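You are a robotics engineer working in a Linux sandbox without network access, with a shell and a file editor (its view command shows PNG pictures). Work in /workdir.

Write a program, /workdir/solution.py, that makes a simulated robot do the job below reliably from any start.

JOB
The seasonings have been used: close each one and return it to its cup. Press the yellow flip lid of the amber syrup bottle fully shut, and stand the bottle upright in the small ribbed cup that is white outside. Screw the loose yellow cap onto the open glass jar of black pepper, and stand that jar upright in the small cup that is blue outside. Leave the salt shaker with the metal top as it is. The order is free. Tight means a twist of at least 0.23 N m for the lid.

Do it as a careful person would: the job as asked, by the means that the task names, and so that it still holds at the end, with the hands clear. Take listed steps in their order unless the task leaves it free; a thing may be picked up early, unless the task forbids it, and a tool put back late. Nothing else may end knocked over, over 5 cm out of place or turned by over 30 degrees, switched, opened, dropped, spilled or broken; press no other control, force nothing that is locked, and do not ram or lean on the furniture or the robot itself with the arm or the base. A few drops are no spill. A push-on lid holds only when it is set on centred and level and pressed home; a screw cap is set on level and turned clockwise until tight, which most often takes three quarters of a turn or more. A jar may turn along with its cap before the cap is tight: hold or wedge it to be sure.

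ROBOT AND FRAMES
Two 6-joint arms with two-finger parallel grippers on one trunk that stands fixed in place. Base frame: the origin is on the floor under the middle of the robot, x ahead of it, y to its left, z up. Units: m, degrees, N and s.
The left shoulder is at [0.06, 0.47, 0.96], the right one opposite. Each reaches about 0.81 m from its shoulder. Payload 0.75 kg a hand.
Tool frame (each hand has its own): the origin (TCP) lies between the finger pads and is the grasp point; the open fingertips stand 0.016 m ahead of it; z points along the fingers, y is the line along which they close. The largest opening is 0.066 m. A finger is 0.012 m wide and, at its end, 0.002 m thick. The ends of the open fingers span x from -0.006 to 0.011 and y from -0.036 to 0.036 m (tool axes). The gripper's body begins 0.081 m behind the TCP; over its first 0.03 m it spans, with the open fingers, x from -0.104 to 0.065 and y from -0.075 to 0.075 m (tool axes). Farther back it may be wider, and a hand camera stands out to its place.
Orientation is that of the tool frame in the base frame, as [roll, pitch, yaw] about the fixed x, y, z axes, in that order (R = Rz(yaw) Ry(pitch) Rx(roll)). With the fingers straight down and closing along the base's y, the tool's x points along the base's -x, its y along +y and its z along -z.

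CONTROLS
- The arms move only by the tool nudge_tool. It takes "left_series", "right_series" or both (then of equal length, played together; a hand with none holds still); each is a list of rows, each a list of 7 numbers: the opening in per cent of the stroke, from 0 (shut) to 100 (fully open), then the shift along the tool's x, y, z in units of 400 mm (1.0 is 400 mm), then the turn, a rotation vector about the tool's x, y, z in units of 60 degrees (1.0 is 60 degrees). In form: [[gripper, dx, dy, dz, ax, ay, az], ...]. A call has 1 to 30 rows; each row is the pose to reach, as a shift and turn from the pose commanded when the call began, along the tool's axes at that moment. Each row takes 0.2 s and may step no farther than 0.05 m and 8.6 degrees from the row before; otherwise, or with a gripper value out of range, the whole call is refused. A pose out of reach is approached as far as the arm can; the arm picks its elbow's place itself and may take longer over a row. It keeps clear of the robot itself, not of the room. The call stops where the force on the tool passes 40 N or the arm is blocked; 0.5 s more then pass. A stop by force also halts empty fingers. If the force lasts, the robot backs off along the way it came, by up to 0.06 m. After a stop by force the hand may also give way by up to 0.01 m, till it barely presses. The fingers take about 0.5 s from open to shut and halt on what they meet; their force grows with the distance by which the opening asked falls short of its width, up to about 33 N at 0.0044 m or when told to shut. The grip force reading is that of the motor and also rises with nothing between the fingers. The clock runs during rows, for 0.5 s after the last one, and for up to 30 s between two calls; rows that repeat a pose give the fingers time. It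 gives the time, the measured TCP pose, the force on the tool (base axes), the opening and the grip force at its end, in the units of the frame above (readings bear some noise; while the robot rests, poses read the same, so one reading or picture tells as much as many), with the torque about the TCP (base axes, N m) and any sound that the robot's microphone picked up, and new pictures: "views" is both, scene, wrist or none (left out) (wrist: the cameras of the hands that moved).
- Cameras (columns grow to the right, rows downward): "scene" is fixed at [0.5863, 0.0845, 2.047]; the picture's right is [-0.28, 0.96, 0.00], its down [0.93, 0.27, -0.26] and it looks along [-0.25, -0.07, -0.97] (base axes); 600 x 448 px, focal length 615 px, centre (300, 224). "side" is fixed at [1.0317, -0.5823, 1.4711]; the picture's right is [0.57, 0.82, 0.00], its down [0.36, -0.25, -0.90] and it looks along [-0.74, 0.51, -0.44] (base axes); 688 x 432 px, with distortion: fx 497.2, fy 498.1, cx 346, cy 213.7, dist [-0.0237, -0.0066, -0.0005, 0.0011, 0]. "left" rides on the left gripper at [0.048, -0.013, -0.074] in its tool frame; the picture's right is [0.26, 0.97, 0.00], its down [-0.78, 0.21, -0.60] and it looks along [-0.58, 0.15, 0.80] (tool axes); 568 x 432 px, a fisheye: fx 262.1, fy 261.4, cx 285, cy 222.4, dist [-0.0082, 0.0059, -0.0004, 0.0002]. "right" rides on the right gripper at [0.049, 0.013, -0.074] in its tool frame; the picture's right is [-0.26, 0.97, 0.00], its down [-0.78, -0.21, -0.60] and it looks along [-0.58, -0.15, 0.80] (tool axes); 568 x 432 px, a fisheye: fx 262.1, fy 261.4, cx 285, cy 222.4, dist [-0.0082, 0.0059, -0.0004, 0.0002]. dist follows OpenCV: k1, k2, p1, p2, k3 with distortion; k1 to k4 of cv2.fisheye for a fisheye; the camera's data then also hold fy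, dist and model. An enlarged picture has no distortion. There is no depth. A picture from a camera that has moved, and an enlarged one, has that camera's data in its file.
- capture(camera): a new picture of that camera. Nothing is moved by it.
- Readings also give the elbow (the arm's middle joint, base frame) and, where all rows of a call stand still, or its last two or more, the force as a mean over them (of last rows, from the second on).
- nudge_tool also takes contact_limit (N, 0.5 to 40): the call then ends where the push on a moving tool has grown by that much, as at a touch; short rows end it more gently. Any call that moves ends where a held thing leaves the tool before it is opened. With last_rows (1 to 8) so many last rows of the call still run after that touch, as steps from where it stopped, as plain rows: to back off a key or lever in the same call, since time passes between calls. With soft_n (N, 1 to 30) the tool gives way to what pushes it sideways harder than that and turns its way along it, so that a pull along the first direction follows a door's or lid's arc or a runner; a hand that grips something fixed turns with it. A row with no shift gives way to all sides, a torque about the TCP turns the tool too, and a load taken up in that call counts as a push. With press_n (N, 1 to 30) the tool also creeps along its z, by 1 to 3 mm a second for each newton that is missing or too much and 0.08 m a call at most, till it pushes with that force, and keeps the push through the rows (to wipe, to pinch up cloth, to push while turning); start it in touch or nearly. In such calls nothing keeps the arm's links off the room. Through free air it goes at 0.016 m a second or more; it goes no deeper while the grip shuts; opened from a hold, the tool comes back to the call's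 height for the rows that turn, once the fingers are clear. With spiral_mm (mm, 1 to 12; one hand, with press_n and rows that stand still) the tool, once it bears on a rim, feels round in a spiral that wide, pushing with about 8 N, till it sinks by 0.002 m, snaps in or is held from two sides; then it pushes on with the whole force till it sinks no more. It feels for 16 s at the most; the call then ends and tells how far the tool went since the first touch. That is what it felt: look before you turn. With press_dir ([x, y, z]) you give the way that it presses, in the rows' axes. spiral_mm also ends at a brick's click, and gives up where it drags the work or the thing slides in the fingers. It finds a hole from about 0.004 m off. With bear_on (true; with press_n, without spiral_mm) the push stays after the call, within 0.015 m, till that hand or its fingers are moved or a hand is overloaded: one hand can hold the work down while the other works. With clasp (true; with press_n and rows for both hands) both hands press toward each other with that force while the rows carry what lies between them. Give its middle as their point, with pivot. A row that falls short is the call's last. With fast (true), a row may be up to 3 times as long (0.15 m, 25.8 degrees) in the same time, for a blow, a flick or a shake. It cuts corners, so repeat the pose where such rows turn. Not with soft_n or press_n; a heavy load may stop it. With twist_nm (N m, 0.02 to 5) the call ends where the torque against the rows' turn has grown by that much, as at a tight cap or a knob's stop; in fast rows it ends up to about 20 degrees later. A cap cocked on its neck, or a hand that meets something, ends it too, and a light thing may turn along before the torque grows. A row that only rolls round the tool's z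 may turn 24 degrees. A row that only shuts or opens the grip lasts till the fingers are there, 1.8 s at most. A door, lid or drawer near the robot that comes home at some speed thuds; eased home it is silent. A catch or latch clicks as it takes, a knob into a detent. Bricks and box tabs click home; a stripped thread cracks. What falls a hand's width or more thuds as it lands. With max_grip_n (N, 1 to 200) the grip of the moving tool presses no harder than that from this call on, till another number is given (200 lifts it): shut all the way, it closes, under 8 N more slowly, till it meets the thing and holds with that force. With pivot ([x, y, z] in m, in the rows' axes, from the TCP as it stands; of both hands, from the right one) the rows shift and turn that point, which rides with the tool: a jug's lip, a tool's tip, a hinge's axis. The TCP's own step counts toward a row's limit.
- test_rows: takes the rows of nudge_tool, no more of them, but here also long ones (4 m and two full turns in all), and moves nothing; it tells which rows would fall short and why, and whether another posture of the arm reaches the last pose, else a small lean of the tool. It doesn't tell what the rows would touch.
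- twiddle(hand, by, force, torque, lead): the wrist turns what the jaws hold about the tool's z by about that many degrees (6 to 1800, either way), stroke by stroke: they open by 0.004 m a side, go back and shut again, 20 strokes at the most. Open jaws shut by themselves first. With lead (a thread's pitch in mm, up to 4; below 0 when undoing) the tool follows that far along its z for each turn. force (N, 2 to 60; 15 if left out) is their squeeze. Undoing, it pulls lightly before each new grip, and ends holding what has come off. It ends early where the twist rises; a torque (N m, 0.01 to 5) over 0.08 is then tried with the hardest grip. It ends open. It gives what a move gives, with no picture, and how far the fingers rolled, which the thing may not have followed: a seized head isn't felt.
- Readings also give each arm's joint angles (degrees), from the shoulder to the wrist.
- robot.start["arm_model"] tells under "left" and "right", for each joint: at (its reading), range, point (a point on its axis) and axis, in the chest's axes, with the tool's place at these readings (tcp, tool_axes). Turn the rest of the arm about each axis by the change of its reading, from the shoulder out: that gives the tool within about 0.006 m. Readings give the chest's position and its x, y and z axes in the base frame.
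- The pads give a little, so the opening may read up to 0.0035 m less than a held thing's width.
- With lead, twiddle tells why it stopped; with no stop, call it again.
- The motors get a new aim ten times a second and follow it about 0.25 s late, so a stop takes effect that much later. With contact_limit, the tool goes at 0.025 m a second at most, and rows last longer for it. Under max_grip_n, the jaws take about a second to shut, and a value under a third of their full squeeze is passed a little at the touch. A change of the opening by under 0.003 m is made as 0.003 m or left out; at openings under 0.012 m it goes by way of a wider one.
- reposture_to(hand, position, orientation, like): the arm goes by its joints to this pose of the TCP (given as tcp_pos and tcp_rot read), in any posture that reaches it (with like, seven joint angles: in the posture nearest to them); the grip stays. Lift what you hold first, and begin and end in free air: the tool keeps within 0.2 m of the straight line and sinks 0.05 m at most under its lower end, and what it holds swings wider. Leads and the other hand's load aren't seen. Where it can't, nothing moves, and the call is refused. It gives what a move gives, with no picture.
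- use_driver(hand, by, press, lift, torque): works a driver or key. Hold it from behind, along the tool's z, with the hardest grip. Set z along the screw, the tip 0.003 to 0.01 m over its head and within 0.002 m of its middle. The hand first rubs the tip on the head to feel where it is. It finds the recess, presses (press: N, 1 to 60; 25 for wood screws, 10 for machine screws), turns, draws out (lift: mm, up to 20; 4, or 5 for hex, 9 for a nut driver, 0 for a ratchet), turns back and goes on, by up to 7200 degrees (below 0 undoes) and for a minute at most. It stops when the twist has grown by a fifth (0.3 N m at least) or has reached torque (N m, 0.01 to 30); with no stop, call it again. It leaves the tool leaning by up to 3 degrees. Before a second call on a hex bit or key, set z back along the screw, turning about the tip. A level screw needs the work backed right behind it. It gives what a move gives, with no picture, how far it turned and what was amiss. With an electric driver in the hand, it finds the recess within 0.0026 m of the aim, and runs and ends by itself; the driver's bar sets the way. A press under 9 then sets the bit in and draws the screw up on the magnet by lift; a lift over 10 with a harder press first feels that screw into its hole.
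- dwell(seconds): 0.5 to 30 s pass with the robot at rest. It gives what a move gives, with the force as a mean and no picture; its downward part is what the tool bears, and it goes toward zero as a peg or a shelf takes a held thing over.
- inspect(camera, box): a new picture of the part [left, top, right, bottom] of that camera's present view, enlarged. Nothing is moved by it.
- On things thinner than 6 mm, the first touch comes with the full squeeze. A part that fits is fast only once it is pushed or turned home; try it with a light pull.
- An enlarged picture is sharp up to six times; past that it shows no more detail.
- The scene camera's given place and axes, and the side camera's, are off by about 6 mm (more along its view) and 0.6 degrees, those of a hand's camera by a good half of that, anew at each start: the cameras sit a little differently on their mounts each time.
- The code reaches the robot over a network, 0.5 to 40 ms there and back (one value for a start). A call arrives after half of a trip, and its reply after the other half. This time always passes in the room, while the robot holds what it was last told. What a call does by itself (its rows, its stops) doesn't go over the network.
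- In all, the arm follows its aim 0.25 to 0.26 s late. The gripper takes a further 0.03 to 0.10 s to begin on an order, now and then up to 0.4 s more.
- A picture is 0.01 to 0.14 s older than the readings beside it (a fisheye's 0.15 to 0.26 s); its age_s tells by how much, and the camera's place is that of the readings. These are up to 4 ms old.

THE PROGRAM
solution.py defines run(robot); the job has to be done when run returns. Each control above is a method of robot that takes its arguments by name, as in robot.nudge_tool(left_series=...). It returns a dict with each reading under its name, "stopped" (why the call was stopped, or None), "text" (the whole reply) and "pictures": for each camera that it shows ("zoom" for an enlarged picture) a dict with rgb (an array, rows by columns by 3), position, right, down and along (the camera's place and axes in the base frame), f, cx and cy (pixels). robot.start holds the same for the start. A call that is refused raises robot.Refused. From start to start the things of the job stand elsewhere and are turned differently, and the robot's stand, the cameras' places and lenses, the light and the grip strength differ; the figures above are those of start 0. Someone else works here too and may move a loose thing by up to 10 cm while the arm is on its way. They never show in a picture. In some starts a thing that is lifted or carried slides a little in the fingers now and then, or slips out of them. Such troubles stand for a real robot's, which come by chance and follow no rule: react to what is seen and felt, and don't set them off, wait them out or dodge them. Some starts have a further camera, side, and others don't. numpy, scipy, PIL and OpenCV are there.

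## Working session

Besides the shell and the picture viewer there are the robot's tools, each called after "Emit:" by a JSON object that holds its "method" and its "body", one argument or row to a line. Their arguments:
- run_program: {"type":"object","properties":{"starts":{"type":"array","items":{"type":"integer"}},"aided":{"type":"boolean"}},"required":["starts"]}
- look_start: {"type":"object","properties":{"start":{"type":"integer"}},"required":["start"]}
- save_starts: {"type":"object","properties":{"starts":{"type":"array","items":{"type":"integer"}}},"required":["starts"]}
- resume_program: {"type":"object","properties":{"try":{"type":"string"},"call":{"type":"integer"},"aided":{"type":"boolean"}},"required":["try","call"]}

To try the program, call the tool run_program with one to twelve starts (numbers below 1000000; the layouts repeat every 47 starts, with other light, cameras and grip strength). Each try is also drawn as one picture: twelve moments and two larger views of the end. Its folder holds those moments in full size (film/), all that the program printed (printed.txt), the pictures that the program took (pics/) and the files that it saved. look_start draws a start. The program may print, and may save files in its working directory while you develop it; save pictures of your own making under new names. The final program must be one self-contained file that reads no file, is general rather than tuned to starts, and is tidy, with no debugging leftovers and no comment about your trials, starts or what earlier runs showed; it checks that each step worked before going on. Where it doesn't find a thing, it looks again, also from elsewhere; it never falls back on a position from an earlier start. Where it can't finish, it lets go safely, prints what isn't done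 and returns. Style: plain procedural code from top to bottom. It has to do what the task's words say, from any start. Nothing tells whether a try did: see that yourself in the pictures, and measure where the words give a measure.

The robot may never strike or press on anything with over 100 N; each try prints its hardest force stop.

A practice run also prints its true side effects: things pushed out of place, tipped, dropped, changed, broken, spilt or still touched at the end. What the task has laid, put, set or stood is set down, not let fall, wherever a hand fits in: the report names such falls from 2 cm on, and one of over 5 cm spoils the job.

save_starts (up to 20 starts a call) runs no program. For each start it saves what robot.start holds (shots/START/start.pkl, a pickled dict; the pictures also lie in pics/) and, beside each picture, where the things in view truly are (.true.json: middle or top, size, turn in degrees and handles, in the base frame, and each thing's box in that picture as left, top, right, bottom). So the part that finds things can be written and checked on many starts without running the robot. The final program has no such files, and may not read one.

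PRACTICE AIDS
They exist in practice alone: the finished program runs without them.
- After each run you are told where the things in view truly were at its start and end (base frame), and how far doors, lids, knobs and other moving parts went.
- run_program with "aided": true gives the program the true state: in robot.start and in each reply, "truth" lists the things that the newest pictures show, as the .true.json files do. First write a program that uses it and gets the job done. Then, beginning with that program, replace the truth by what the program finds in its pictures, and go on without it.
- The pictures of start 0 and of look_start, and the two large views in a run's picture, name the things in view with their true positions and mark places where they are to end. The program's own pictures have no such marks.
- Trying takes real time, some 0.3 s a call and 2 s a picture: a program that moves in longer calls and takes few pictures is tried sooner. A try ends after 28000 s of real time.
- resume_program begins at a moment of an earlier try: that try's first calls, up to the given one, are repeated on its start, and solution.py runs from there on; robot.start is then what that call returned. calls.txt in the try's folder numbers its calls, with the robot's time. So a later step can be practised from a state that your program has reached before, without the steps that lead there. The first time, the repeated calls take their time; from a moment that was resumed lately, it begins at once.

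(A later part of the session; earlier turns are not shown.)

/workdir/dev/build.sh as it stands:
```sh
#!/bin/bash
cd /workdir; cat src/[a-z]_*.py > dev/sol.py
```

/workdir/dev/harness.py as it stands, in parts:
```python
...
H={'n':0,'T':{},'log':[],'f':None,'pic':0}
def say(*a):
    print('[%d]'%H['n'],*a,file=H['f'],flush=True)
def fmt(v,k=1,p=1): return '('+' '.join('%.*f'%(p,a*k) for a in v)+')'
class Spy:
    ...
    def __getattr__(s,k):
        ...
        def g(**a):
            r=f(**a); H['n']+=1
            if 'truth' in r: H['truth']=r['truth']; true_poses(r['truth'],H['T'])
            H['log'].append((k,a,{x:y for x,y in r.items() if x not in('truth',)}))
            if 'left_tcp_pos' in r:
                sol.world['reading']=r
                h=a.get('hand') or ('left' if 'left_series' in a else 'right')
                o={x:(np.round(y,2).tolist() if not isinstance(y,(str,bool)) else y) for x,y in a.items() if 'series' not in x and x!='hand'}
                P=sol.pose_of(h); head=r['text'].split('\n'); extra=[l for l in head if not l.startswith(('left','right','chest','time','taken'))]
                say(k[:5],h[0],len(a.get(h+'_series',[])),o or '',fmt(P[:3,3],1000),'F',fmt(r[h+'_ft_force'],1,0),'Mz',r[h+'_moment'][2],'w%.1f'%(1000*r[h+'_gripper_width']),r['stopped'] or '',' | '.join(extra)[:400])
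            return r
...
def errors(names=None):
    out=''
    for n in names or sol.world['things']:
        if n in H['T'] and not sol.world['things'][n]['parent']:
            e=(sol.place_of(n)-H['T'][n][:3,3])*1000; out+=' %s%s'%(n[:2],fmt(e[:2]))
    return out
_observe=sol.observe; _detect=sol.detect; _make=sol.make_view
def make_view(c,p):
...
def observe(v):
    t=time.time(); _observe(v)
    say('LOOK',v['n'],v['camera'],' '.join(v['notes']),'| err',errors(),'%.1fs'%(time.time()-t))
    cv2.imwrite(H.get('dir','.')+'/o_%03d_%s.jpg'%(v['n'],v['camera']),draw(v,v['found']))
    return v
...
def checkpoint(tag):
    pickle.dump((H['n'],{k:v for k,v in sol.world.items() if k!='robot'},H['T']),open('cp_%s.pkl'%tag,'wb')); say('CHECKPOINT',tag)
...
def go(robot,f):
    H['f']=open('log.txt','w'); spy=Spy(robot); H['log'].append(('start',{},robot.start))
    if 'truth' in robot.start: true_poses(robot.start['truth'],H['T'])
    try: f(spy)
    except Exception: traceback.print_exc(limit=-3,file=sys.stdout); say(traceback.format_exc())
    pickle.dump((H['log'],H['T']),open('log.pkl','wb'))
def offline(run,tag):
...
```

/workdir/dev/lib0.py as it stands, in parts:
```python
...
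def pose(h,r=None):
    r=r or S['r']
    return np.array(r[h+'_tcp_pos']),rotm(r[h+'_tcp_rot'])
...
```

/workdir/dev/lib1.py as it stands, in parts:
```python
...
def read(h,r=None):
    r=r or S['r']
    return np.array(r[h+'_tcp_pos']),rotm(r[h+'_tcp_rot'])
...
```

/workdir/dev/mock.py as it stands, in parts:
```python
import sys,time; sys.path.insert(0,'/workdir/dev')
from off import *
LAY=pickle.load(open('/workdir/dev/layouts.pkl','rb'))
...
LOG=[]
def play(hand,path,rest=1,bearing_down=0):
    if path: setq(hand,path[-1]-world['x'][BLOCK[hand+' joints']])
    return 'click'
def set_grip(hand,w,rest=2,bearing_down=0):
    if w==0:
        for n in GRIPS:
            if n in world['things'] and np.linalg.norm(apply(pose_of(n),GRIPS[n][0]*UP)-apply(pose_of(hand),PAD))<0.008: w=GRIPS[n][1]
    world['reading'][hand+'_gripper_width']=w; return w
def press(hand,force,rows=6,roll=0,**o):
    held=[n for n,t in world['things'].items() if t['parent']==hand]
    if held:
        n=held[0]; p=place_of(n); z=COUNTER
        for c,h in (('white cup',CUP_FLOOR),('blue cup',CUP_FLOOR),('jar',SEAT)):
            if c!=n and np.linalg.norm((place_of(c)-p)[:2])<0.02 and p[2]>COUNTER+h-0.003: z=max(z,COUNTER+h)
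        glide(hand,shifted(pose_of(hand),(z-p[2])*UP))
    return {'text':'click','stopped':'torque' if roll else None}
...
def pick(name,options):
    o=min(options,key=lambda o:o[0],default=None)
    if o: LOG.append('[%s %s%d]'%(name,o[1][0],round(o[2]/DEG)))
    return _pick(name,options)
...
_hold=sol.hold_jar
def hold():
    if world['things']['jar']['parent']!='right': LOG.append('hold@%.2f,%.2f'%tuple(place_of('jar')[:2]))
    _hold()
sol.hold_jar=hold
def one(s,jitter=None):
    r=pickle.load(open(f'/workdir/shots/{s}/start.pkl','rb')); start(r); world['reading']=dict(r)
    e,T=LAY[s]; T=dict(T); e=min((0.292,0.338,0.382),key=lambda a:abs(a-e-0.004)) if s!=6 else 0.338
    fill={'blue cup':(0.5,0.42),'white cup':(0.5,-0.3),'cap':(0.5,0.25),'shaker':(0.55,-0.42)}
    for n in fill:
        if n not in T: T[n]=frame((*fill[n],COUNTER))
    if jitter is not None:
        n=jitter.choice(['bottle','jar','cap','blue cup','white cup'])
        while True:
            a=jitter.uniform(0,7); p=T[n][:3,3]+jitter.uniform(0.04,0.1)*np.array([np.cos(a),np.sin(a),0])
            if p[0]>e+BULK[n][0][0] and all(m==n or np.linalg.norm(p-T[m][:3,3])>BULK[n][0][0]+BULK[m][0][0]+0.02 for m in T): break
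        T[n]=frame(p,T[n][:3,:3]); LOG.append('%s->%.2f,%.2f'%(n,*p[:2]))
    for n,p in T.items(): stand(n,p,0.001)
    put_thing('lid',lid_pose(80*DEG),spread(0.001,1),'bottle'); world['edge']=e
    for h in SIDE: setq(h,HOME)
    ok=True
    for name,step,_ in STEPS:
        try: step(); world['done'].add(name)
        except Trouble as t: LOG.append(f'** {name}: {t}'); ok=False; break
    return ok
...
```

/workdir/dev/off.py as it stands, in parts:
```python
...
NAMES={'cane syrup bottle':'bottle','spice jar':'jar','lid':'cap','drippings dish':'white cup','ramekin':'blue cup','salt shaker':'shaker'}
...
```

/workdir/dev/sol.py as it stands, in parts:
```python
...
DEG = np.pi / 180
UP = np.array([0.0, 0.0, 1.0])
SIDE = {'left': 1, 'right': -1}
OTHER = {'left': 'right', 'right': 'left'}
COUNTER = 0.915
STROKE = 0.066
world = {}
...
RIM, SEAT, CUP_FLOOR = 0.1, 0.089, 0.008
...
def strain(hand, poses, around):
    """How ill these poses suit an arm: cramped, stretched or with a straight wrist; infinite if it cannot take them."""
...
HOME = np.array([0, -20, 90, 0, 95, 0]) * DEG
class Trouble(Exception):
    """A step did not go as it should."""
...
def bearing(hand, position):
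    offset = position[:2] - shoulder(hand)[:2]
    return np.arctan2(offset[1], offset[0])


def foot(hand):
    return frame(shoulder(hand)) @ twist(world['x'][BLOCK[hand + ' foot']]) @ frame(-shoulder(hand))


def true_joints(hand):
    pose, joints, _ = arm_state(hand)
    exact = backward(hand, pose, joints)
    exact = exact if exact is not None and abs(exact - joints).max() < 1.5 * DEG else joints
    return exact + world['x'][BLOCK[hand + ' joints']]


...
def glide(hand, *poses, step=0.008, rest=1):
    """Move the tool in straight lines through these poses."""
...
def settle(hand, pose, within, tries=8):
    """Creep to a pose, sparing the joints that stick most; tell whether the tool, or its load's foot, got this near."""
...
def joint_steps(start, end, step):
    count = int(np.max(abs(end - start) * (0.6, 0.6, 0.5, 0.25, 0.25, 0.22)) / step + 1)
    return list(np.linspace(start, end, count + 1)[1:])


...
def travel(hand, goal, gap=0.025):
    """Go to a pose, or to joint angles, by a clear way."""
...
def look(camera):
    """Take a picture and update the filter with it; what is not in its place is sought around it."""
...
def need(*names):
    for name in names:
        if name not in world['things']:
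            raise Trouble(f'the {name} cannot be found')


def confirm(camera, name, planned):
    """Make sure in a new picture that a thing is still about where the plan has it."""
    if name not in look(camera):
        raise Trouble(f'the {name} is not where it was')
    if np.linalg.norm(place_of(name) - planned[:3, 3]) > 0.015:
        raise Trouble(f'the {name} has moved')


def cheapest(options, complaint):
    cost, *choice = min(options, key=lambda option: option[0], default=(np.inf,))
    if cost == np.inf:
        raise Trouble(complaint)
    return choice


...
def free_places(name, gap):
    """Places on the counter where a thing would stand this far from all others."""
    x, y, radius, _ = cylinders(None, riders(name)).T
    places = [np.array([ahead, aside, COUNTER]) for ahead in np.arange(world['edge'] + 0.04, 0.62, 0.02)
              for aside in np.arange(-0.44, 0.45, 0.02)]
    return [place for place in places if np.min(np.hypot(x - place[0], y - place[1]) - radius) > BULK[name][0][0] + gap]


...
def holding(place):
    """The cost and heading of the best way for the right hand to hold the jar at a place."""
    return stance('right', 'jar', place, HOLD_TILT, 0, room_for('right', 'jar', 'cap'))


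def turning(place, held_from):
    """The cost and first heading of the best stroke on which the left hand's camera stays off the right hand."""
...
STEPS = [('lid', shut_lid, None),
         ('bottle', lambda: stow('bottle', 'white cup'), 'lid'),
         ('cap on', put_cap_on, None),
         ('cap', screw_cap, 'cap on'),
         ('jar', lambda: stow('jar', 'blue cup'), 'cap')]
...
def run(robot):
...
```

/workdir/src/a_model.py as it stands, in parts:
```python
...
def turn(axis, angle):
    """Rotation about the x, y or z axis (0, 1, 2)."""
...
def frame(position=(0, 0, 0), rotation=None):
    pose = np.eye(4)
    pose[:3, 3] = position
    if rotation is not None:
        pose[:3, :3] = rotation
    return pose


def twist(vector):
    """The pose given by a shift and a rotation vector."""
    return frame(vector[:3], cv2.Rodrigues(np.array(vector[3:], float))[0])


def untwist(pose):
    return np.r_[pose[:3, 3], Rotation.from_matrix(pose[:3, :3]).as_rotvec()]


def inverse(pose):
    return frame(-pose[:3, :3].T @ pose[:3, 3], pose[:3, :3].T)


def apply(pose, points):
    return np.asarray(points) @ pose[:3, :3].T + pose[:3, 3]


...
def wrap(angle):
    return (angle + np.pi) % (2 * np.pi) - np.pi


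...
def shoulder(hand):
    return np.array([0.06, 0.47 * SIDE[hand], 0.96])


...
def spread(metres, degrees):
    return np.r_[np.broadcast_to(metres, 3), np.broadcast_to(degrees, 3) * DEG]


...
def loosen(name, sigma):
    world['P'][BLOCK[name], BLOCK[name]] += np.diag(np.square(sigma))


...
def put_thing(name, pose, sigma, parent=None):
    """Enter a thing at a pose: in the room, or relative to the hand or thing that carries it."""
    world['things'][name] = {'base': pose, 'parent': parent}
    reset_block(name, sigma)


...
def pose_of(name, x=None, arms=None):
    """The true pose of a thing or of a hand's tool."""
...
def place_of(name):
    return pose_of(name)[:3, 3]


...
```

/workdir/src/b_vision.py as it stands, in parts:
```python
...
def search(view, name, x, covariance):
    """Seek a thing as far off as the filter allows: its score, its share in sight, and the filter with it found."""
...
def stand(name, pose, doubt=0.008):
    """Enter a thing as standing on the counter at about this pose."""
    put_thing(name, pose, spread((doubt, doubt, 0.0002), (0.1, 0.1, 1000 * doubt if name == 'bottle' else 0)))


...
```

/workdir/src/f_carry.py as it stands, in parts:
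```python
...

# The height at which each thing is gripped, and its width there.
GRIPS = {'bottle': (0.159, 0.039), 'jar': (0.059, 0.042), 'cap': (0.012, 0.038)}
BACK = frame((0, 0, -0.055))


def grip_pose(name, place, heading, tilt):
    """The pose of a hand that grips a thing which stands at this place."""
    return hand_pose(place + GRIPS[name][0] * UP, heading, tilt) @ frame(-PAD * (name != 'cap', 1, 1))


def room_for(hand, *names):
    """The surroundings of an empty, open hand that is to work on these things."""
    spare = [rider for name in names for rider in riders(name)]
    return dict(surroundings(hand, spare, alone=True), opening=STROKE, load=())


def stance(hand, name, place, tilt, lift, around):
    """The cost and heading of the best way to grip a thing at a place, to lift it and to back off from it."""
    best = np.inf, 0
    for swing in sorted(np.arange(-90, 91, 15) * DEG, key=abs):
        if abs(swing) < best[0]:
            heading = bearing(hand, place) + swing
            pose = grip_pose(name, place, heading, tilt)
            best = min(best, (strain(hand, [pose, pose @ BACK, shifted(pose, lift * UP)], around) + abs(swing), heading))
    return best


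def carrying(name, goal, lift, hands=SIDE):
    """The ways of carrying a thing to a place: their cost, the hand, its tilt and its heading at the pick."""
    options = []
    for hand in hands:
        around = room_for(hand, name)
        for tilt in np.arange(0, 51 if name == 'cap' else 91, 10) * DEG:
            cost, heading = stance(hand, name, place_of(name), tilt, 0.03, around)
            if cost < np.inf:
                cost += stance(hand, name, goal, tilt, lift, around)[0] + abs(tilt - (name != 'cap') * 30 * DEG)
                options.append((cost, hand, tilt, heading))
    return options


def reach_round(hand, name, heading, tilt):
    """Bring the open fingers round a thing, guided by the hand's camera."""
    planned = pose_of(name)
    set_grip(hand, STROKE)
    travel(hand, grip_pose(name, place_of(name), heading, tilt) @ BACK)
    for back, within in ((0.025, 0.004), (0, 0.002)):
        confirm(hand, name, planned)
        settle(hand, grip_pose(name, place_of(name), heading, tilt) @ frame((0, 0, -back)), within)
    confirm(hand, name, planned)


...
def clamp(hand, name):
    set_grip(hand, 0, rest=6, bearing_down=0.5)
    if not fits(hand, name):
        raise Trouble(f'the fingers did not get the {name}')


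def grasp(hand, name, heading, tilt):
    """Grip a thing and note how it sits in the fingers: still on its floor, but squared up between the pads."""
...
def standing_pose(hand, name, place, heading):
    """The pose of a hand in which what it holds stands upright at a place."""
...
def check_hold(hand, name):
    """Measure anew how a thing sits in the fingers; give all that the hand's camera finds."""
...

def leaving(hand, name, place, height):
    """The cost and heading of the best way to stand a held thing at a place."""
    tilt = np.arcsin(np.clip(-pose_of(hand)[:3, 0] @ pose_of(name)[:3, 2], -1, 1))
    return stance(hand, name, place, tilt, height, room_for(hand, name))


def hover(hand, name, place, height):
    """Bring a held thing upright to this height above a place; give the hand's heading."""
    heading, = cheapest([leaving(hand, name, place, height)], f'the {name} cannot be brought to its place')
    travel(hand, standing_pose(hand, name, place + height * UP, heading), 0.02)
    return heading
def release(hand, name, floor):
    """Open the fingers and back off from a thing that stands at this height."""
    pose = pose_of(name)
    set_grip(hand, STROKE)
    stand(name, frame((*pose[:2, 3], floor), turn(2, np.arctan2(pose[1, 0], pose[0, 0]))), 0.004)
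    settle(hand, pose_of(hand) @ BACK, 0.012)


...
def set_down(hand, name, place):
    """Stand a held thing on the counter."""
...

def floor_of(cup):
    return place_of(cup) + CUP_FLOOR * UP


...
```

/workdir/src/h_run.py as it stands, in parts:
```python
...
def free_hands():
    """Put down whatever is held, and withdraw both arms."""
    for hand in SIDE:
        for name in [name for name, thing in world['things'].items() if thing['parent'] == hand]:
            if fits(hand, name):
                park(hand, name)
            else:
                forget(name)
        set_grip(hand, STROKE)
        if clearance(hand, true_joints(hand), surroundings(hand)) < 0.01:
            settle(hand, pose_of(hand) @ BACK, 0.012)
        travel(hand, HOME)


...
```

```bash
cd /workdir; cat > dev/q5.py <<'EOF'
from mock import *
for s in [int(a) for a in sys.argv[1:]]:
    e,T=LAY[s]; print(s,e,{n[:2]:np.round(p[:2,3],2).tolist() for n,p in T.items()},'yaw',round(untwist(T['bottle'])[5]/DEG))
one(15); print(LOG)
for x in np.arange(0.378,0.5,0.02):
    print('%.2f'%x,' '.join('%4.1f/%3.1f'%(holding(np.array([x,y,COUNTER]))[0],turning(np.array([x,y,COUNTER]),holding(np.array([x,y,COUNTER]))[1])[0]) for y in np.arange(0.04,0.27,0.02)))
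print([np.round(p[:2],2).tolist() for p in free_places('jar',0.04) if 0.03<p[1]<0.27 and p[0]<0.47])
EOF
cd dev; python q5.py 15 25 31 40 41 23 26 12 30 35 44
```

```text
15 0.34000000000000014 {'bo': [0.51, -0.23], 'ja': [0.5, -0.12], 'sh': [0.5, -0.53], 'wh': [0.38, -0.25], 'bl': [0.43, 0.16], 'ca': [0.5, 0.06]} yaw -150
25 0.33200000000000013 {'bo': [0.54, -0.23], 'ja': [0.42, -0.04], 'wh': [0.42, -0.4], 'bl': [0.53, 0.22]} yaw -144
31 0.2960000000000001 {'bo': [0.52, 0.0], 'ja': [0.31, 0.28], 'ca': [0.45, 0.39], 'sh': [0.45, -0.2], 'bl': [0.41, 0.5], 'wh': [0.42, -0.1]} yaw -92
40 0.34800000000000014 {'bo': [0.58, -0.05], 'ja': [0.42, 0.09], 'bl': [0.46, 0.36], 'sh': [0.5, -0.34], 'ca': [0.5, 0.24], 'wh': [0.38, -0.12]} yaw -98
41 0.2880000000000001 {'bo': [0.55, 0.07], 'ja': [0.47, 0.12], 'bl': [0.36, 0.34], 'sh': [0.45, -0.3], 'ca': [0.45, 0.29], 'wh': [0.34, -0.22]} yaw -73
23 0.2720000000000001 {'bo': [0.55, -0.07], 'ja': [0.38, 0.13], 'sh': [0.45, -0.44], 'wh': [0.44, -0.29], 'bl': [0.55, 0.25], 'ca': [0.45, 0.15]} yaw 63
26 0.2960000000000001 {'bo': [0.52, -0.04], 'ja': [0.4, 0.11], 'sh': [0.41, -0.4], 'bl': [0.47, 0.29], 'ca': [0.41, 0.19], 'wh': [0.38, -0.18]} yaw -157
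12 0.3840000000000002 {'bo': [0.52, 0.04], 'ja': [0.62, 0.18], 'sh': [0.55, -0.34], 'wh': [0.5, -0.25], 'bl': [0.47, 0.23], 'ca': [0.55, 0.25]} yaw -153
30 0.34400000000000014 {'bo': [0.59, 0.09], 'ja': [0.41, 0.28], 'sh': [0.5, -0.31], 'wh': [0.38, -0.17], 'ca': [0.5, 0.28], 'bl': [0.46, 0.39]} yaw -55
35 0.34000000000000014 {'bo': [0.6, 0.03], 'ja': [0.41, 0.16], 'bl': [0.4, 0.35], 'sh': [0.5, -0.33], 'ca': [0.5, 0.26], 'wh': [0.5, -0.22]} yaw 29
44 0.34000000000000014 {'bo': [0.58, 0.01], 'ja': [0.59, 0.17], 'wh': [0.47, -0.26], 'sh': [0.59, -0.35], 'bl': [0.63, 0.36], 'ca': [0.59, 0.24]} yaw 113
['1.4', '[bottle r30]', '0.0', '0.0', '** cap on: there is no room to cap the jar']
0.38  1.6/inf  1.6/inf  1.6/1.5  1.6/0.7  1.6/0.3  2.0/0.1  2.9/0.0  3.4/0.0  4.3/0.0  inf/0.0  inf/0.0  inf/0.0
0.40  1.6/inf  1.6/inf  1.6/inf  1.6/1.3  1.6/0.6  2.4/0.3  3.2/0.1  4.2/0.0  inf/0.0  inf/0.0  inf/0.0  inf/0.0
0.42  1.6/inf  1.6/inf  1.6/inf  1.6/inf  1.9/1.3  2.4/0.6  3.4/0.3  inf/0.1  inf/0.0  inf/0.0  inf/0.0  inf/0.0
0.44  1.6/inf  1.6/inf  1.6/inf  2.0/inf  2.5/inf  3.2/1.4  inf/0.7  inf/0.3  inf/0.1  inf/0.0  inf/0.0  inf/0.0
0.46  1.6/inf  1.6/inf  1.6/inf  2.4/inf  3.0/inf  inf/inf  inf/1.6  inf/0.8  inf/0.5  inf/0.2  inf/0.1  inf/0.0
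0.48  1.6/inf  1.6/inf  1.7/inf  2.6/inf  3.4/inf  inf/inf  inf/inf  inf/2.0  inf/1.1  inf/0.6  inf/0.4  inf/0.2
0.50  1.6/inf  1.7/inf  1.8/inf  2.7/inf  3.5/inf  inf/inf  inf/inf  inf/inf  inf/inf  inf/1.6  inf/0.9  inf/0.6
[[0.38, 0.04], [0.38, 0.06], [0.38, 0.26], [0.4, 0.04], [0.4, 0.06], [0.42, 0.04]]
```

```bash
cd /workdir; python - <<'EOF'
p='/workdir/src/f_carry.py'; s=open(p).read()
s=s.replace('''# The height at which each thing is gripped, and its width there.
GRIPS = {'bottle': (0.159, 0.039), 'jar': (0.059, 0.042), 'cap': (0.012, 0.038)}
BACK = frame((0, 0, -0.055))
''','''# The height at which each thing is gripped, its width there, and how far the hand backs off to be clear of it.
GRIPS = {'bottle': (0.159, 0.039, 0.055), 'jar': (0.059, 0.042, 0.055), 'cap': (0.012, 0.038, 0.038)}


def backed(pose, distance):
    return pose @ frame((0, 0, -distance))


def back_off(hand, name):
    set_grip(hand, STROKE)
    settle(hand, backed(pose_of(hand), GRIPS[name][2]), 0.008)
''')
s=s.replace("[pose, pose @ BACK, shifted","[pose, backed(pose, GRIPS[name][2]), shifted")
s=s.replace("travel(hand, grip_pose(name, place_of(name), heading, tilt) @ BACK)","travel(hand, backed(grip_pose(name, place_of(name), heading, tilt), GRIPS[name][2]))")
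s=s.replace("settle(hand, grip_pose(name, place_of(name), heading, tilt) @ frame((0, 0, -back)), within)","settle(hand, backed(grip_pose(name, place_of(name), heading, tilt), back), within)")
s=s.replace('''    set_grip(hand, STROKE)
    stand(name, frame((*pose[:2, 3], floor), turn(2, np.arctan2(pose[1, 0], pose[0, 0]))), 0.004)
    settle(hand, pose_of(hand) @ BACK, 0.012)
''','''    stand(name, frame((*pose[:2, 3], floor), turn(2, np.arctan2(pose[1, 0], pose[0, 0]))), 0.004)
    back_off(hand, name)
''')
s=s.replace("def carrying(name, goal, lift, hands=SIDE):","def carrying(name, goal, lift):").replace("    for hand in hands:\n        around = room_for(hand, name)","    for hand in SIDE:\n        around = room_for(hand, name)")
s=s.replace("""                options.append((cost, hand, tilt, heading))
    return options
""","""                options.append((cost, hand, tilt, heading))
    return [option for option in options if option[0] < np.inf]
""")
s=s.replace('''def leaving(hand, name, place, height):
    """The cost and heading of the best way to stand a held thing at a place."""
    tilt = np.arcsin(np.clip(-pose_of(hand)[:3, 0] @ pose_of(name)[:3, 2], -1, 1))
    return stance(hand, name, place, tilt, height, room_for(hand, name))


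def hover(hand, name, place, height):
    """Bring a held thing upright to this height above a place; give the hand's heading."""
    heading, = cheapest([leaving(hand, name, place, height)], f'the {name} cannot be brought to its place')
''','''def leaving(hand, name, place, height, *spare):
    """The cost and heading of the best way to stand a held thing at a place."""
    tilt = np.arcsin(np.clip(-pose_of(hand)[:3, 0] @ pose_of(name)[:3, 2], -1, 1))
    return stance(hand, name, place, tilt, height, room_for(hand, name, *spare))


def hover(hand, name, place, height, *spare):
    """Bring a held thing upright to this height above a place; give the hand's heading."""
    heading, = cheapest([leaving(hand, name, place, height, *spare)], f'the {name} cannot be brought to its place')
''')
s=s.replace('''def floor_of(cup):''','''def move_to(name, places):
    """Carry a thing to the first of these places that a hand can take it to; tell whether there is one."""
    for place in places:
        options = carrying(name, place, 0.03)
        if options:
            hand = pick(name, options)
            set_down(hand, name, place)
            travel(hand, HOME)
            return True
    return False


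def floor_of(cup):''')
open(p,'w').write(s)
p='/workdir/src/h_run.py'; s=open(p).read()
s=s.replace("settle(hand, pose_of(hand) @ BACK, 0.012)","back_off(hand, 'cap')")
open(p,'w').write(s)
p='/workdir/dev/mock.py'; s=open(p).read()
s=s.replace('''def hold():
    if world['things']['jar']['parent']!='right': LOG.append('hold@%.2f,%.2f'%tuple(place_of('jar')[:2]))
    _hold()''','''def hold(h):
    if world['things']['jar']['parent']!=h: LOG.append('hold %s@%.2f,%.2f'%(h[0],*place_of('jar')[:2]))
    _hold(h)''').replace("'cap':(0.5,0.25)","'cap':(0.5,0.12)").replace("import sys,time;","import sys,time,warnings; warnings.simplefilter('ignore');")
open(p,'w').write(s)
EOF
cat > src/g_cap.py <<'EOF'


# ---------------------------------------------------------------- the screw cap

# One hand holds the jar from the side while the other turns the cap from above, a stroke at a time.
HOLD_TILT, SWEEP, TWIST = 80 * DEG, 120 * DEG, 0.3


def holding(hand, place):
    """The cost and heading of the best way to hold the jar at a place."""
    return stance(hand, 'jar', place, HOLD_TILT, 0, room_for(hand, 'jar', 'cap'))


def turning(hand, place, held_from):
    """The cost and first heading of the best stroke on which the hand's camera stays off the holding hand."""
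    around, options = room_for(hand, 'jar', 'cap'), []
    for heading in held_from + np.arange(-10, 131, 20) * DEG:
        poses = [grip_pose('cap', place + SEAT * UP, heading - back, 0) for back in np.linspace(0, SWEEP, 5)]
        cost = strain(hand, [backed(poses[0], GRIPS['cap'][2])] + poses, around)
        options.append((cost + abs(wrap(heading - SWEEP / 2 - bearing(hand, place))) / 2, heading))
    return min(options)


def capping(hand, place):
    """The ways for a hand to carry the cap to the top of the jar, if that stood at this place."""
    options = []
    for tilt in np.arange(0, 41, 10) * DEG:
        cost, heading = stance(hand, 'cap', place_of('cap'), tilt, 0.03, room_for(hand, 'cap'))
        if cost < np.inf:
            cost += stance(hand, 'cap', place + SEAT * UP, tilt, 0.045, room_for(hand, 'cap', 'jar'))[0]
            options.append((cost + 3 * tilt, hand, tilt, heading))
    return [option for option in options if option[0] < np.inf]


def work_cost(hand, place):
    """How ill a place for the jar suits, if this hand is to turn the cap."""
    if np.linalg.norm((place - shoulder(hand))[:2]) > 0.56:
        return np.inf
    cost, held_from = holding(OTHER[hand], place)
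    if cost < np.inf:
        cost += turning(hand, place, held_from)[0]
    if cost < np.inf and 'cap on' not in world['done']:
        cost += min(capping(hand, place), default=(5,))[0]
    return cost


def place_jar():
    """See to it that the jar stands where both hands can work on it; give the hand that is to turn the cap."""
    need('jar', 'cap')
    staying = min(work_cost(hand, place_of('jar')) for hand in SIDE)
    places = free_places('jar', 0.035)
    costs = [min(work_cost(hand, place) for hand in SIDE) if abs(place[1]) < 0.3 else np.inf for place in places]
    move_to('jar', [places[index] for index in np.argsort(costs)[:8] if costs[index] + 1.5 < staying])
    return cheapest([(work_cost(hand, place_of('jar')), hand) for hand in SIDE], 'there is no room to cap the jar')[0]


def hold_jar(hand):
    if world['things']['jar']['parent'] != hand:
        heading, = cheapest([holding(hand, place_of('jar'))], f'the {hand} hand cannot hold the jar')
        grasp(hand, 'jar', heading, HOLD_TILT)


def cap_on_jar():
    """Where the cap is as seen from the jar's foot."""
    return (inverse(pose_of('jar')) @ pose_of('cap'))[:3, 3]


def put_cap_on():
    hand = place_jar()
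    holder = OTHER[hand]
    if not capping(hand, place_of('jar')):
        handy = place_of('jar') + (0.03, 0.1 * SIDE[hand], 0)
        move_to('cap', sorted(free_places('cap', 0.045), key=lambda place: np.linalg.norm(place - handy))[:20])
    pick('cap', capping(hand, place_of('jar')))
    heading = hover(hand, 'cap', place_of('jar') + SEAT * UP, 0.045, 'jar')
    check_hold(hand, 'cap')
    hold_jar(holder)
    for _ in range(3):
        for height, within in ((0.02, 0.004), (0.01, 0.002), (0.005, 0.001)):
            settle(hand, standing_pose(hand, 'cap', apply(pose_of('jar'), (RIM + height) * UP), heading), within)
            check_hold(hand, 'cap')
            look(holder)
        glide(hand, standing_pose(hand, 'cap', apply(pose_of('jar'), (RIM - 0.004) * UP), heading), step=0.002)
        press(hand, 3)
        for options in ({}, {'spiral_mm': 3}):
            if cap_on_jar()[2] > SEAT + 0.003:
                press(hand, 4, **options)
        check_hold(hand, 'cap')
        look(holder)
        if cap_on_jar()[2] < SEAT + 0.005 and np.linalg.norm(cap_on_jar()[:2]) < 0.005:
            put_thing('cap', frame(SEAT * UP), spread((0.0005, 0.0005, 0.002), 1), 'jar')
            back_off(hand, 'cap')
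            confirm(holder, 'cap', pose_of('cap'))
            return
    raise Trouble('the cap does not go onto the jar')


def screw_cap():
    """Turn the cap clockwise until it has twice withstood the twist."""
    holder = world['things']['jar']['parent'] or OTHER[place_jar()]
    hand = OTHER[holder]
    hold_jar(holder)
    held_from = np.arctan2(pose_of(holder)[1, 2], pose_of(holder)[0, 2])
    heading, = cheapest([turning(hand, place_of('jar'), held_from)], f'the {hand} hand cannot turn the cap')
    reach_round(hand, 'cap', heading, 0)
    wound, withstood = true_joints(hand)[5], 0
    for _ in range(12):
        clamp(hand, 'cap')
        stop = press(hand, 3, 20, SWEEP, twist_nm=TWIST)['stopped'] or ''
        turned = abs(true_joints(hand)[5] - wound)
        withstood = (withstood * (turned < 40 * DEG) + 1) * ('torque' in stop)
        if withstood == 2:
            break
        set_grip(hand, 0.054)
        joints = true_joints(hand)
        play(hand, joint_steps(joints, np.r_[joints[:5], wound], 0.03))
        confirm(hand, 'cap', pose_of('cap'))
        settle(hand, grip_pose('cap', place_of('cap'), heading, 0), 0.002)
    back_off(hand, 'cap')
    loosen('cap', spread((0, 0, 0.002), 2))
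    confirm(holder, 'cap', pose_of('cap'))
    if withstood < 2:
        raise Trouble('the cap does not get tight')
    travel(hand, HOME)
    release(holder, 'jar', COUNTER)
    confirm(holder, 'jar', pose_of('jar'))
    travel(holder, HOME)
EOF
bash dev/build.sh; (python dev/mock.py $(seq 0 23) > /tmp/m1.txt 2>&1 &) ; python dev/mock.py $(seq 24 46) > /tmp/m2.txt 2>&1; sleep 10; cat /tmp/m1.txt /tmp/m2.txt | sed 's/^\([0-9]*\) [0-9.]* \[bottle[^]]*\] [0-9.]* [0-9.]*/\1/; s/\[jar l30\] 1.3 1.3//'
```

```text
0 [jar l30] 0.0 0.0 2.3 [cap l0] 0.3 0.0 hold r@0.38,0.14 1.7 0.4  3s
1 [jar l30] 0.0 0.0 4.1 [cap l0] 2.2 0.0 hold r@0.35,0.12 1.6 0.4  5s
2 [jar l30] 0.0 0.0 2.2 [cap l0] 0.1 0.0 hold r@0.38,0.14 1.7 0.4  2s
3 [jar l30] 0.0 0.0 3.1 [cap l20] 1.1 0.0 hold r@0.35,0.12 1.6 0.4  3s
4 [jar l40] 0.6 0.2 5.0 [cap l10] 2.2 0.1 hold r@0.38,0.08 1.6 1.2  2s
5 [jar l30] 0.0 0.0 2.2 [cap l0] 0.2 0.0 hold r@0.35,0.14 1.6 0.4  4s
6 4.6 [cap l10] 1.7 0.0 hold r@0.44,0.16 2.2 0.6  3s
7 [jar l30] 0.0 0.0 3.5 [cap l10] 1.5 0.0 hold r@0.33,0.12 1.6 0.4  3s
8 [jar l30] 0.0 0.0 2.8 [cap l0] 0.8 0.0 hold r@0.35,0.14 1.6 0.4  3s
9 2.4 [cap l0] 0.0 0.0 hold r@0.34,0.20 2.0 0.4  3s
10 [jar l30] 0.0 0.0 2.4 [cap l0] 0.5 0.0 hold r@0.35,0.14 1.6 0.4  5s
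11 [jar l30] 0.0 0.0 3.5 [cap l20] 1.5 0.0 hold r@0.38,0.14 1.7 0.4  3s
12 [jar l40] 0.4 0.2 5.5 [cap l10] 2.6 0.1 hold r@0.42,0.12 1.7 1.1  1s
13 [jar l30] 0.0 0.0 3.3 [cap l10] 1.2 0.0 hold r@0.38,0.14 1.7 0.4  2s
14 [jar l30] 0.0 0.0 4.2 [cap l10] 2.2 0.0 hold r@0.33,0.12 1.6 0.4  3s
15 [jar r20] 0.2 0.0 6.1 [cap r40] 3.3 0.1 hold l@0.38,-0.08 1.6 1.2 [jar l40] 1.3 1.2 1s
16 [jar l50] 1.2 0.7 4.1 [cap l10] 1.6 0.0 hold r@0.42,0.18 2.3 0.2  2s
17 [jar r40] 0.4 0.2 3.3 [cap l10] 1.3 0.0 hold r@0.35,0.12 1.6 0.4  4s
18 [jar l30] 0.0 0.0 2.3 [cap l0] 0.3 0.0 hold r@0.35,0.12 1.6 0.4  3s
19 2.6 [cap l0] 0.4 0.0 hold r@0.35,0.17 1.8 0.4  4s
20 [jar l30] 0.0 0.0 2.6 [cap l0] 0.7 0.0 hold r@0.35,0.14 1.6 0.4  4s
21 [jar l30] 0.0 0.0 2.3 [cap l0] 0.3 0.0 hold r@0.35,0.14 1.6 0.4  3s
22 [jar l30] 0.1 0.0 2.3 [cap l0] 0.2 0.0 hold r@0.38,0.14 1.7 0.4  2s
23 5.2 [cap l10] 3.1 0.0 hold r@0.38,0.13 1.6 0.4  4s
24 [jar l30] 0.1 0.0 3.2 [cap l20] 1.2 0.0 hold r@0.38,0.14 1.7 0.4  3s
25 [jar l40] 0.2 0.0 4.7 [cap l10] 2.7 0.0 hold r@0.38,0.14 1.7 0.4  3s
26 5.3 [cap l10] 2.9 0.0 hold r@0.40,0.11 1.6 0.9  3s
27 [jar l40] 0.4 0.0 2.7 [cap l0] 0.7 0.0 hold r@0.35,0.14 1.6 0.4  3s
28 2.7 [cap l0] 0.5 0.2 hold r@0.33,0.08 1.6 0.6  3s
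29 3.4 [cap l0] 1.0 0.5 hold r@0.41,0.13 1.7 0.7  3s
30 [jar l30] 0.0 0.0 2.4 [cap l0] 0.4 0.0 hold r@0.38,0.14 1.7 0.4  4s
31 [jar l30] 0.0 0.0 2.5 [cap l0] 0.5 0.0 hold r@0.35,0.14 1.6 0.4  5s
32 [jar l30] 0.0 0.0 3.5 [cap l10] 1.5 0.0 hold r@0.33,0.12 1.6 0.4  3s
33 [jar l30] 0.0 0.0 3.5 [cap l0] 1.5 0.0 hold r@0.35,0.14 1.6 0.4  4s
34 [jar l40] 0.3 0.0 2.5 [cap l10] 0.6 0.0 hold r@0.35,0.12 1.6 0.4  3s
35 2.5 [cap l0] 0.1 0.1 hold r@0.41,0.16 2.1 0.3  3s
36 [jar l30] 0.0 0.0 2.6 [cap l0] 0.6 0.0 hold r@0.38,0.14 1.7 0.4  3s
37 [jar l30] 0.0 0.0 2.3 [cap l0] 0.3 0.0 hold r@0.35,0.14 1.6 0.4  3s
38 2.7 [cap l10] 0.5 0.0 hold r@0.40,0.14 1.7 0.4  4s
39 [jar l30] 0.1 0.0 3.2 [cap l10] 0.7 0.0 hold r@0.42,0.18 2.3 0.2  2s
40 [jar l30] 0.0 0.0 2.3 [cap l0] 0.3 0.0 hold r@0.38,0.14 1.7 0.4  3s
41 [jar l30] 0.0 0.0 2.0 [cap l0] 0.0 0.0 hold r@0.35,0.14 1.6 0.4  4s
42 [jar l40] 0.7 0.4 2.8 [cap l10] 0.8 0.0 hold r@0.38,0.14 1.7 0.4 [jar l30] 1.6 1.3 2s
43 2.9 [cap l0] 0.0 0.0 hold r@0.34,0.24 2.7 0.2 [jar l30] 1.4 1.3 4s
44 [jar l30] 0.0 0.0 3.6 [cap l20] 1.6 0.0 hold r@0.38,0.14 1.7 0.4  3s
45 [jar l30] 0.0 0.0 2.0 [cap l0] 0.0 0.0 hold r@0.35,0.14 1.6 0.4  4s
46 2.1 [cap l0] 0.1 0.0 hold r@0.35,0.13 1.6 0.4  3s
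```

```bash
cd /workdir; python - <<'EOF'
p='/workdir/dev/harness.py'; s=open(p).read()
s=s.replace('''    say('LOOK',v['n'],v['camera'],' '.join(v['notes']),'| err',errors(),'%.1fs'%(time.time()-t))''','''    say('LOOK',v['n'],v['camera'],' '.join(v['notes']).replace(' cup','').replace('0.','.'),'| err',errors(),held_errors())''')
s=s.replace('''_observe=sol.observe''','''MID={'bottle':0.083,'jar':0.05,'cap':0.009}
def held_errors():
    if 'truth' not in H: return ''
    W=sol.world['things']; L=H['truth']['things'] if isinstance(H['truth'],dict) else H['truth']
    off=[(sol.place_of(n)-H['T'][n][:3,3])[:2] for n in W if n in H['T'] and not W[n]['parent']]
    off=np.r_[np.median(off,0),0] if off else np.zeros(3); out=''
    for t in L:
        n=NAMES.get(t['name'])
        if n in MID and n in W and 'centre' in t and (W[n]['parent'] or t.get('tilt',0)>1):
            P=sol.pose_of(n); out+=' HELD %s%s tilt %.0f/%d'%(n,fmt(apply(P,MID[n]*UP)-t['centre']-off,1000,0),np.arccos(min(1,P[2,2]))/DEG,t.get('tilt',0))
    return out
_observe=sol.observe''')
s=s.replace('''    try: f(spy)''','''    sol.print=lambda *a:(print(*a),say('PRINT',*a))
    try: f(spy)''')
s=s.replace("pickle.dump((H['log'],H['T']),open('log.pkl','wb'))","pickle.dump((H['log'],H['T']),open('log.pkl','wb')); H['f'].close()")
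s=s.replace("r['stopped'] or '',' | '.join(extra)[:400])","' | '.join(e for e in extra if not e.startswith('stopped:')).replace('the commanded pose is now the measured one','')[:300])")
s=s.replace("o={x:(np.round(y,2).tolist() if not isinstance(y,(str,bool)) else y) for x,y in a.items() if 'series' not in x and x!='hand'}","o=' '.join(f'{x}={y}' for x,y in a.items() if 'series' not in x and x not in('hand','press_dir'))")
s=s.replace("'Mz',r[h+'_moment'][2],","'Mz',r[h+'_moment'][2],'j6 %d'%r[h+'_joint angles'][-1],")
s+='''
def traced(module,name):
    f=getattr(module,name)
    def g(*a,**k):
        say('>>',name,*[x if isinstance(x,str) else '%.0f'%(x/DEG) for x in a if isinstance(x,(str,float))]); r=f(*a,**k)
        if name in('measure_lid',): say('   =',r/DEG)
        return r
    setattr(module,name,g)
for _n in ('survey','free_hands','grasp','hover','lower','release','set_down','measure_lid','park','reach_round','move_to'): traced(sol,_n)
def _step(name,f):
    def g():
        say('STEP',name); checkpoint('%s_%d'%(name.replace(' ',''),H['n'])); f()
    return g
sol.STEPS[:]=[(n,_step(n,f),a) for n,f,a in sol.STEPS]
'''
open(p,'w').write(s)
EOF
cat > dev/exp.py <<'EOF'
import harness,sol
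def f(robot): sol.run(robot)
EOF
cat > dev/brief.py <<'EOF'
import sys,re,glob
# brief view of logs: steps, troubles, sounds, stops
for d in sys.argv[1:]:
    print('==',d.split('/')[-1]); last=''
    out=[]
    for l in open(d+'/log.txt'):
        l=l.rstrip()
        if re.search(r'STEP|PRINT|heard|stopped|Error|File "|>> (grasp|park|move_to)|   =',l):
            out.append(re.sub(r' +',' ',re.sub(r'F \(.*?\) ','',l))[:170].replace('stopped in row','stop').replace('the torque grew by the amount asked','torque').replace('>> ','').replace('STEP ','#'))
    print(' ; '.join(out))
EOF
```

```text
(no output)
```

Emit:
{"method": "run_program", "body": {
  "starts": [0,31,40],
  "aided": true
}}

```text
start 0: the program ran to its end; ended at 195 s after 124 calls; force stops 0; side effects: syrup is still touched; syrup lid is still touched; picture: runs/022_start0/film.png
truly, at the start (base frame, m): cane syrup bottle flip lid middle [0.46, -0.044, 1.102], turned to 80.0 degrees (shut 0.0, open 150.0); cane syrup bottle middle [0.477, -0.052, 0.998], turned 65.0 degrees; fat dish top [0.543, -0.241, 0.923], turned -4.0 degrees; spice jar middle [0.496, 0.088, 0.965], turned -179.0 degrees; ramekin top [0.46, 0.344, 0.923], turned -90.0 degrees; ramekin middle [0.46, 0.344, 0.938], turned -90.0 degrees; salt shaker middle [0.5, -0.356, 0.959], turned -90.0 degrees; lid middle [0.5, 0.234, 0.924], turned -90.0 degrees; drippings dish middle [0.543, -0.241, 0.938], turned -4.0 degrees
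truly, at the end (base frame, m): cane syrup bottle flip lid middle [0.478, -0.072, 1.115], turned to -0.0 degrees (shut 0.0, open 150.0); cane syrup bottle middle [0.483, -0.08, 1.027], turned 59.0 degrees; fat dish top [0.543, -0.241, 0.923], turned -4.0 degrees; spice jar middle [0.496, 0.088, 0.965], turned -179.0 degrees; ramekin top [0.46, 0.344, 0.923], turned -90.0 degrees; drippings dish middle [0.543, -0.241, 0.938], turned -4.0 degrees; ramekin middle [0.46, 0.344, 0.938], turned -90.0 degrees; salt shaker middle [0.5, -0.356, 0.959], turned -90.0 degrees; lid middle [0.5, 0.234, 0.924], turned -90.0 degrees; sealed bacon pack middle [0.897, -0.058, 0.981]
truly, parts that move: cane syrup bottle flip lid turns from 0 (shut) to 150 (open) degrees: 80 at the start, -0 to 80 on the way, -0 at the end
Starting afresh: the bottle is not in the fingers
Starting afresh: the bottle is not in the fingers
Starting afresh: the bottle is not in the fingers
Starting afresh: the bottle is not in the fingers
Starting afresh: the bottle is not in the fingers
Starting afresh: the bottle is not in the fingers
Starting afresh: the bottle is not in the fingers
Starting afresh: the bottle is not in the fingers
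Cannot withdraw: the bottle is not in the fingers
Not done: the bottle is not in the white cup
Not done: the jar's cap is not tight
Not done: the jar is not in the blue cup

start 31: the program ran to its end; ended at 480 s after 265 calls; force stops 0; side effects: none; picture: runs/022_start31/film.png
truly, at the start (base frame, m): cane syrup bottle flip lid middle [0.54, 0.002, 1.102], turned to 80.0 degrees (shut 0.0, open 150.0); cane syrup bottle middle [0.521, 0.003, 0.998], turned -92.0 degrees; fat dish top [0.415, -0.102, 0.923], turned 111.0 degrees; spice jar middle [0.31, 0.277, 0.965], turned -163.0 degrees; ramekin top [0.41, 0.496, 0.923], turned -90.0 degrees; lid middle [0.45, 0.386, 0.924], turned -90.0 degrees; salt shaker middle [0.45, -0.204, 0.959], turned -90.0 degrees; ramekin middle [0.41, 0.496, 0.938], turned -90.0 degrees; drippings dish middle [0.415, -0.102, 0.938], turned 111.0 degrees
truly, at the end (base frame, m): cane syrup bottle flip lid middle [0.54, 0.002, 1.102], turned to 80.0 degrees (shut 0.0, open 150.0); cane syrup bottle middle [0.521, 0.003, 0.998], turned -92.0 degrees; fat dish top [0.415, -0.102, 0.923], turned 111.0 degrees; spice jar middle [0.412, 0.496, 0.973], turned -130.0 degrees; ramekin top [0.41, 0.496, 0.923], turned -90.0 degrees; lid middle [0.412, 0.496, 1.018], turned 28.0 degrees; ramekin middle [0.41, 0.496, 0.938], turned -90.0 degrees; salt shaker middle [0.45, -0.204, 0.959], turned -90.0 degrees; drippings dish middle [0.415, -0.102, 0.938], turned 111.0 degrees
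truly, parts that move: cane syrup bottle flip lid turns from 0 (shut) to 150 (open) degrees: 80 at the start, 80 to 80 on the way, 80 at the end
Starting afresh: the bottle is not where it was
Starting afresh: the bottle is not where it was
Starting afresh: the bottle is not where it was
Starting afresh: the bottle is not where it was
Not done: the bottle's lid is not shut
Not done: the bottle is not in the white cup

start 40: the program ran to its end; ended at 480 s after 264 calls; force stops 0; side effects: none; picture: runs/022_start40/film.png
truly, at the start (base frame, m): cane syrup bottle flip lid middle [0.601, -0.049, 1.102], turned to 80.0 degrees (shut 0.0, open 150.0); cane syrup bottle middle [0.582, -0.046, 0.998], turned -98.0 degrees; fat dish top [0.378, -0.117, 0.923], turned -166.0 degrees; spice jar middle [0.417, 0.092, 0.965], turned -83.0 degrees; ramekin top [0.46, 0.355, 0.923], turned -90.0 degrees; ramekin middle [0.46, 0.355, 0.938], turned -90.0 degrees; salt shaker middle [0.5, -0.345, 0.959], turned -90.0 degrees; lid middle [0.5, 0.245, 0.924], turned -90.0 degrees; drippings dish middle [0.378, -0.117, 0.938], turned -166.0 degrees
truly, at the end (base frame, m): cane syrup bottle flip lid middle [0.601, -0.049, 1.102], turned to 80.0 degrees (shut 0.0, open 150.0); cane syrup bottle middle [0.582, -0.046, 0.998], turned -98.0 degrees; fat dish top [0.378, -0.117, 0.923], turned -166.0 degrees; spice jar middle [0.463, 0.354, 0.973], turned -50.0 degrees; ramekin top [0.46, 0.355, 0.923], turned -90.0 degrees; lid middle [0.463, 0.354, 1.018], turned 23.0 degrees; ramekin middle [0.46, 0.355, 0.938], turned -90.0 degrees; salt shaker middle [0.5, -0.345, 0.959], turned -90.0 degrees; drippings dish middle [0.378, -0.117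, 0.938], turned -166.0 degrees
truly, parts that move: cane syrup bottle flip lid turns from 0 (shut) to 150 (open) degrees: 80 at the start, 80 to 80 on the way, 80 at the end
Starting afresh: the bottle is not where it was
Starting afresh: the bottle is not where it was
Starting afresh: the bottle is not where it was
Starting afresh: the bottle is not where it was
Not done: the bottle's lid is not shut
Not done: the bottle is not in the white cup
```

```bash
cd /workdir; python dev/brief.py runs/022_*
```

```text
== 022_start0
[23] #lid ; [31] nudge r 15 (482.9 -60.8 1112.0) Mz -0.02 j6 -7 w0.0 heard: click ; [35] = -1.7331849313637193 ; [35] #bottle ; [36] grasp right bottle 45 40 ; [50] PRINT Starting afresh: the bottle is not in the fingers ; [52] park right bottle ; [54] PRINT Starting afresh: the bottle is not in the fingers ; [56] park right bottle ; [58] PRINT Starting afresh: the bottle is not in the fingers ; [60] park right bottle ; [91] #bottle ; [92] grasp right bottle 43 40 ; [104] PRINT Starting afresh: the bottle is not in the fingers ; [106] park right bottle ; [108] PRINT Starting afresh: the bottle is not in the fingers ; [110] park right bottle ; [112] PRINT Starting afresh: the bottle is not in the fingers ; [114] park right bottle ; [116] PRINT Starting afresh: the bottle is not in the fingers ; [118] park right bottle ; [120] PRINT Starting afresh: the bottle is not in the fingers ; [122] park right bottle ; [124] PRINT Cannot withdraw: the bottle is not in the fingers ; [124] PRINT Not done: the bottle is not in the white cup ; [124] PRINT Not done: the jar's cap is not tight ; [124] PRINT Not done: the jar is not in the blue cup
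== 022_start31
[23] #lid ; [26] PRINT Starting afresh: the bottle is not where it was ; [50] #lid ; [53] PRINT Starting afresh: the bottle is not where it was ; [77] #lid ; [80] PRINT Starting afresh: the bottle is not where it was ; [104] #lid ; [107] PRINT Starting afresh: the bottle is not where it was ; [131] #cap on ; [131] move_to jar ; [132] grasp left jar -37 30 ; [155] grasp left cap -41 0 ; [167] grasp right jar 65 80 ; [196] #cap ; [218] nudge l 20 press_n=3 twist_nm=0.3 (334.8 117.6 1020.5) Mz -0.17 j6 64 w37.7 stop 8 (left hand): torque; ; [223] nudge l 20 press_n=3 twist_nm=0.3 (334.8 117.1 1021.7) Mz -0.49 j6 97 w37.4 stop 3 (left hand): torque; ; [233] #jar ; [234] grasp left jar -52 30 ; [265] PRINT Not done: the bottle's lid is not shut ; [265] PRINT Not done: the bottle is not in the white cup
== 022_start40
[23] #lid ; [26] PRINT Starting afresh: the bottle is not where it was ; [50] #lid ; [53] PRINT Starting afresh: the bottle is not where it was ; [77] #lid ; [80] PRINT Starting afresh: the bottle is not where it was ; [104] #lid ; [107] PRINT Starting afresh: the bottle is not where it was ; [132] #cap on ; [132] move_to jar ; [133] grasp left jar -46 30 ; [156] grasp left cap -42 0 ; [168] grasp right jar 62 80 ; [197] #cap ; [220] nudge l 20 press_n=3 twist_nm=0.3 (383.7 138.8 1020.9) Mz -0.32 j6 71 w37.7 stop 5 (left hand): torque; ; [225] nudge l 20 press_n=3 twist_nm=0.3 (383.6 138.8 1022.0) Mz -0.38 j6 90 w37.2 stop 3 (left hand): torque; ; [234] #jar ; [235] grasp left jar -46 30 ; [264] PRINT Not done: the bottle's lid is not shut ; [264] PRINT Not done: the bottle is not in the white cup
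```

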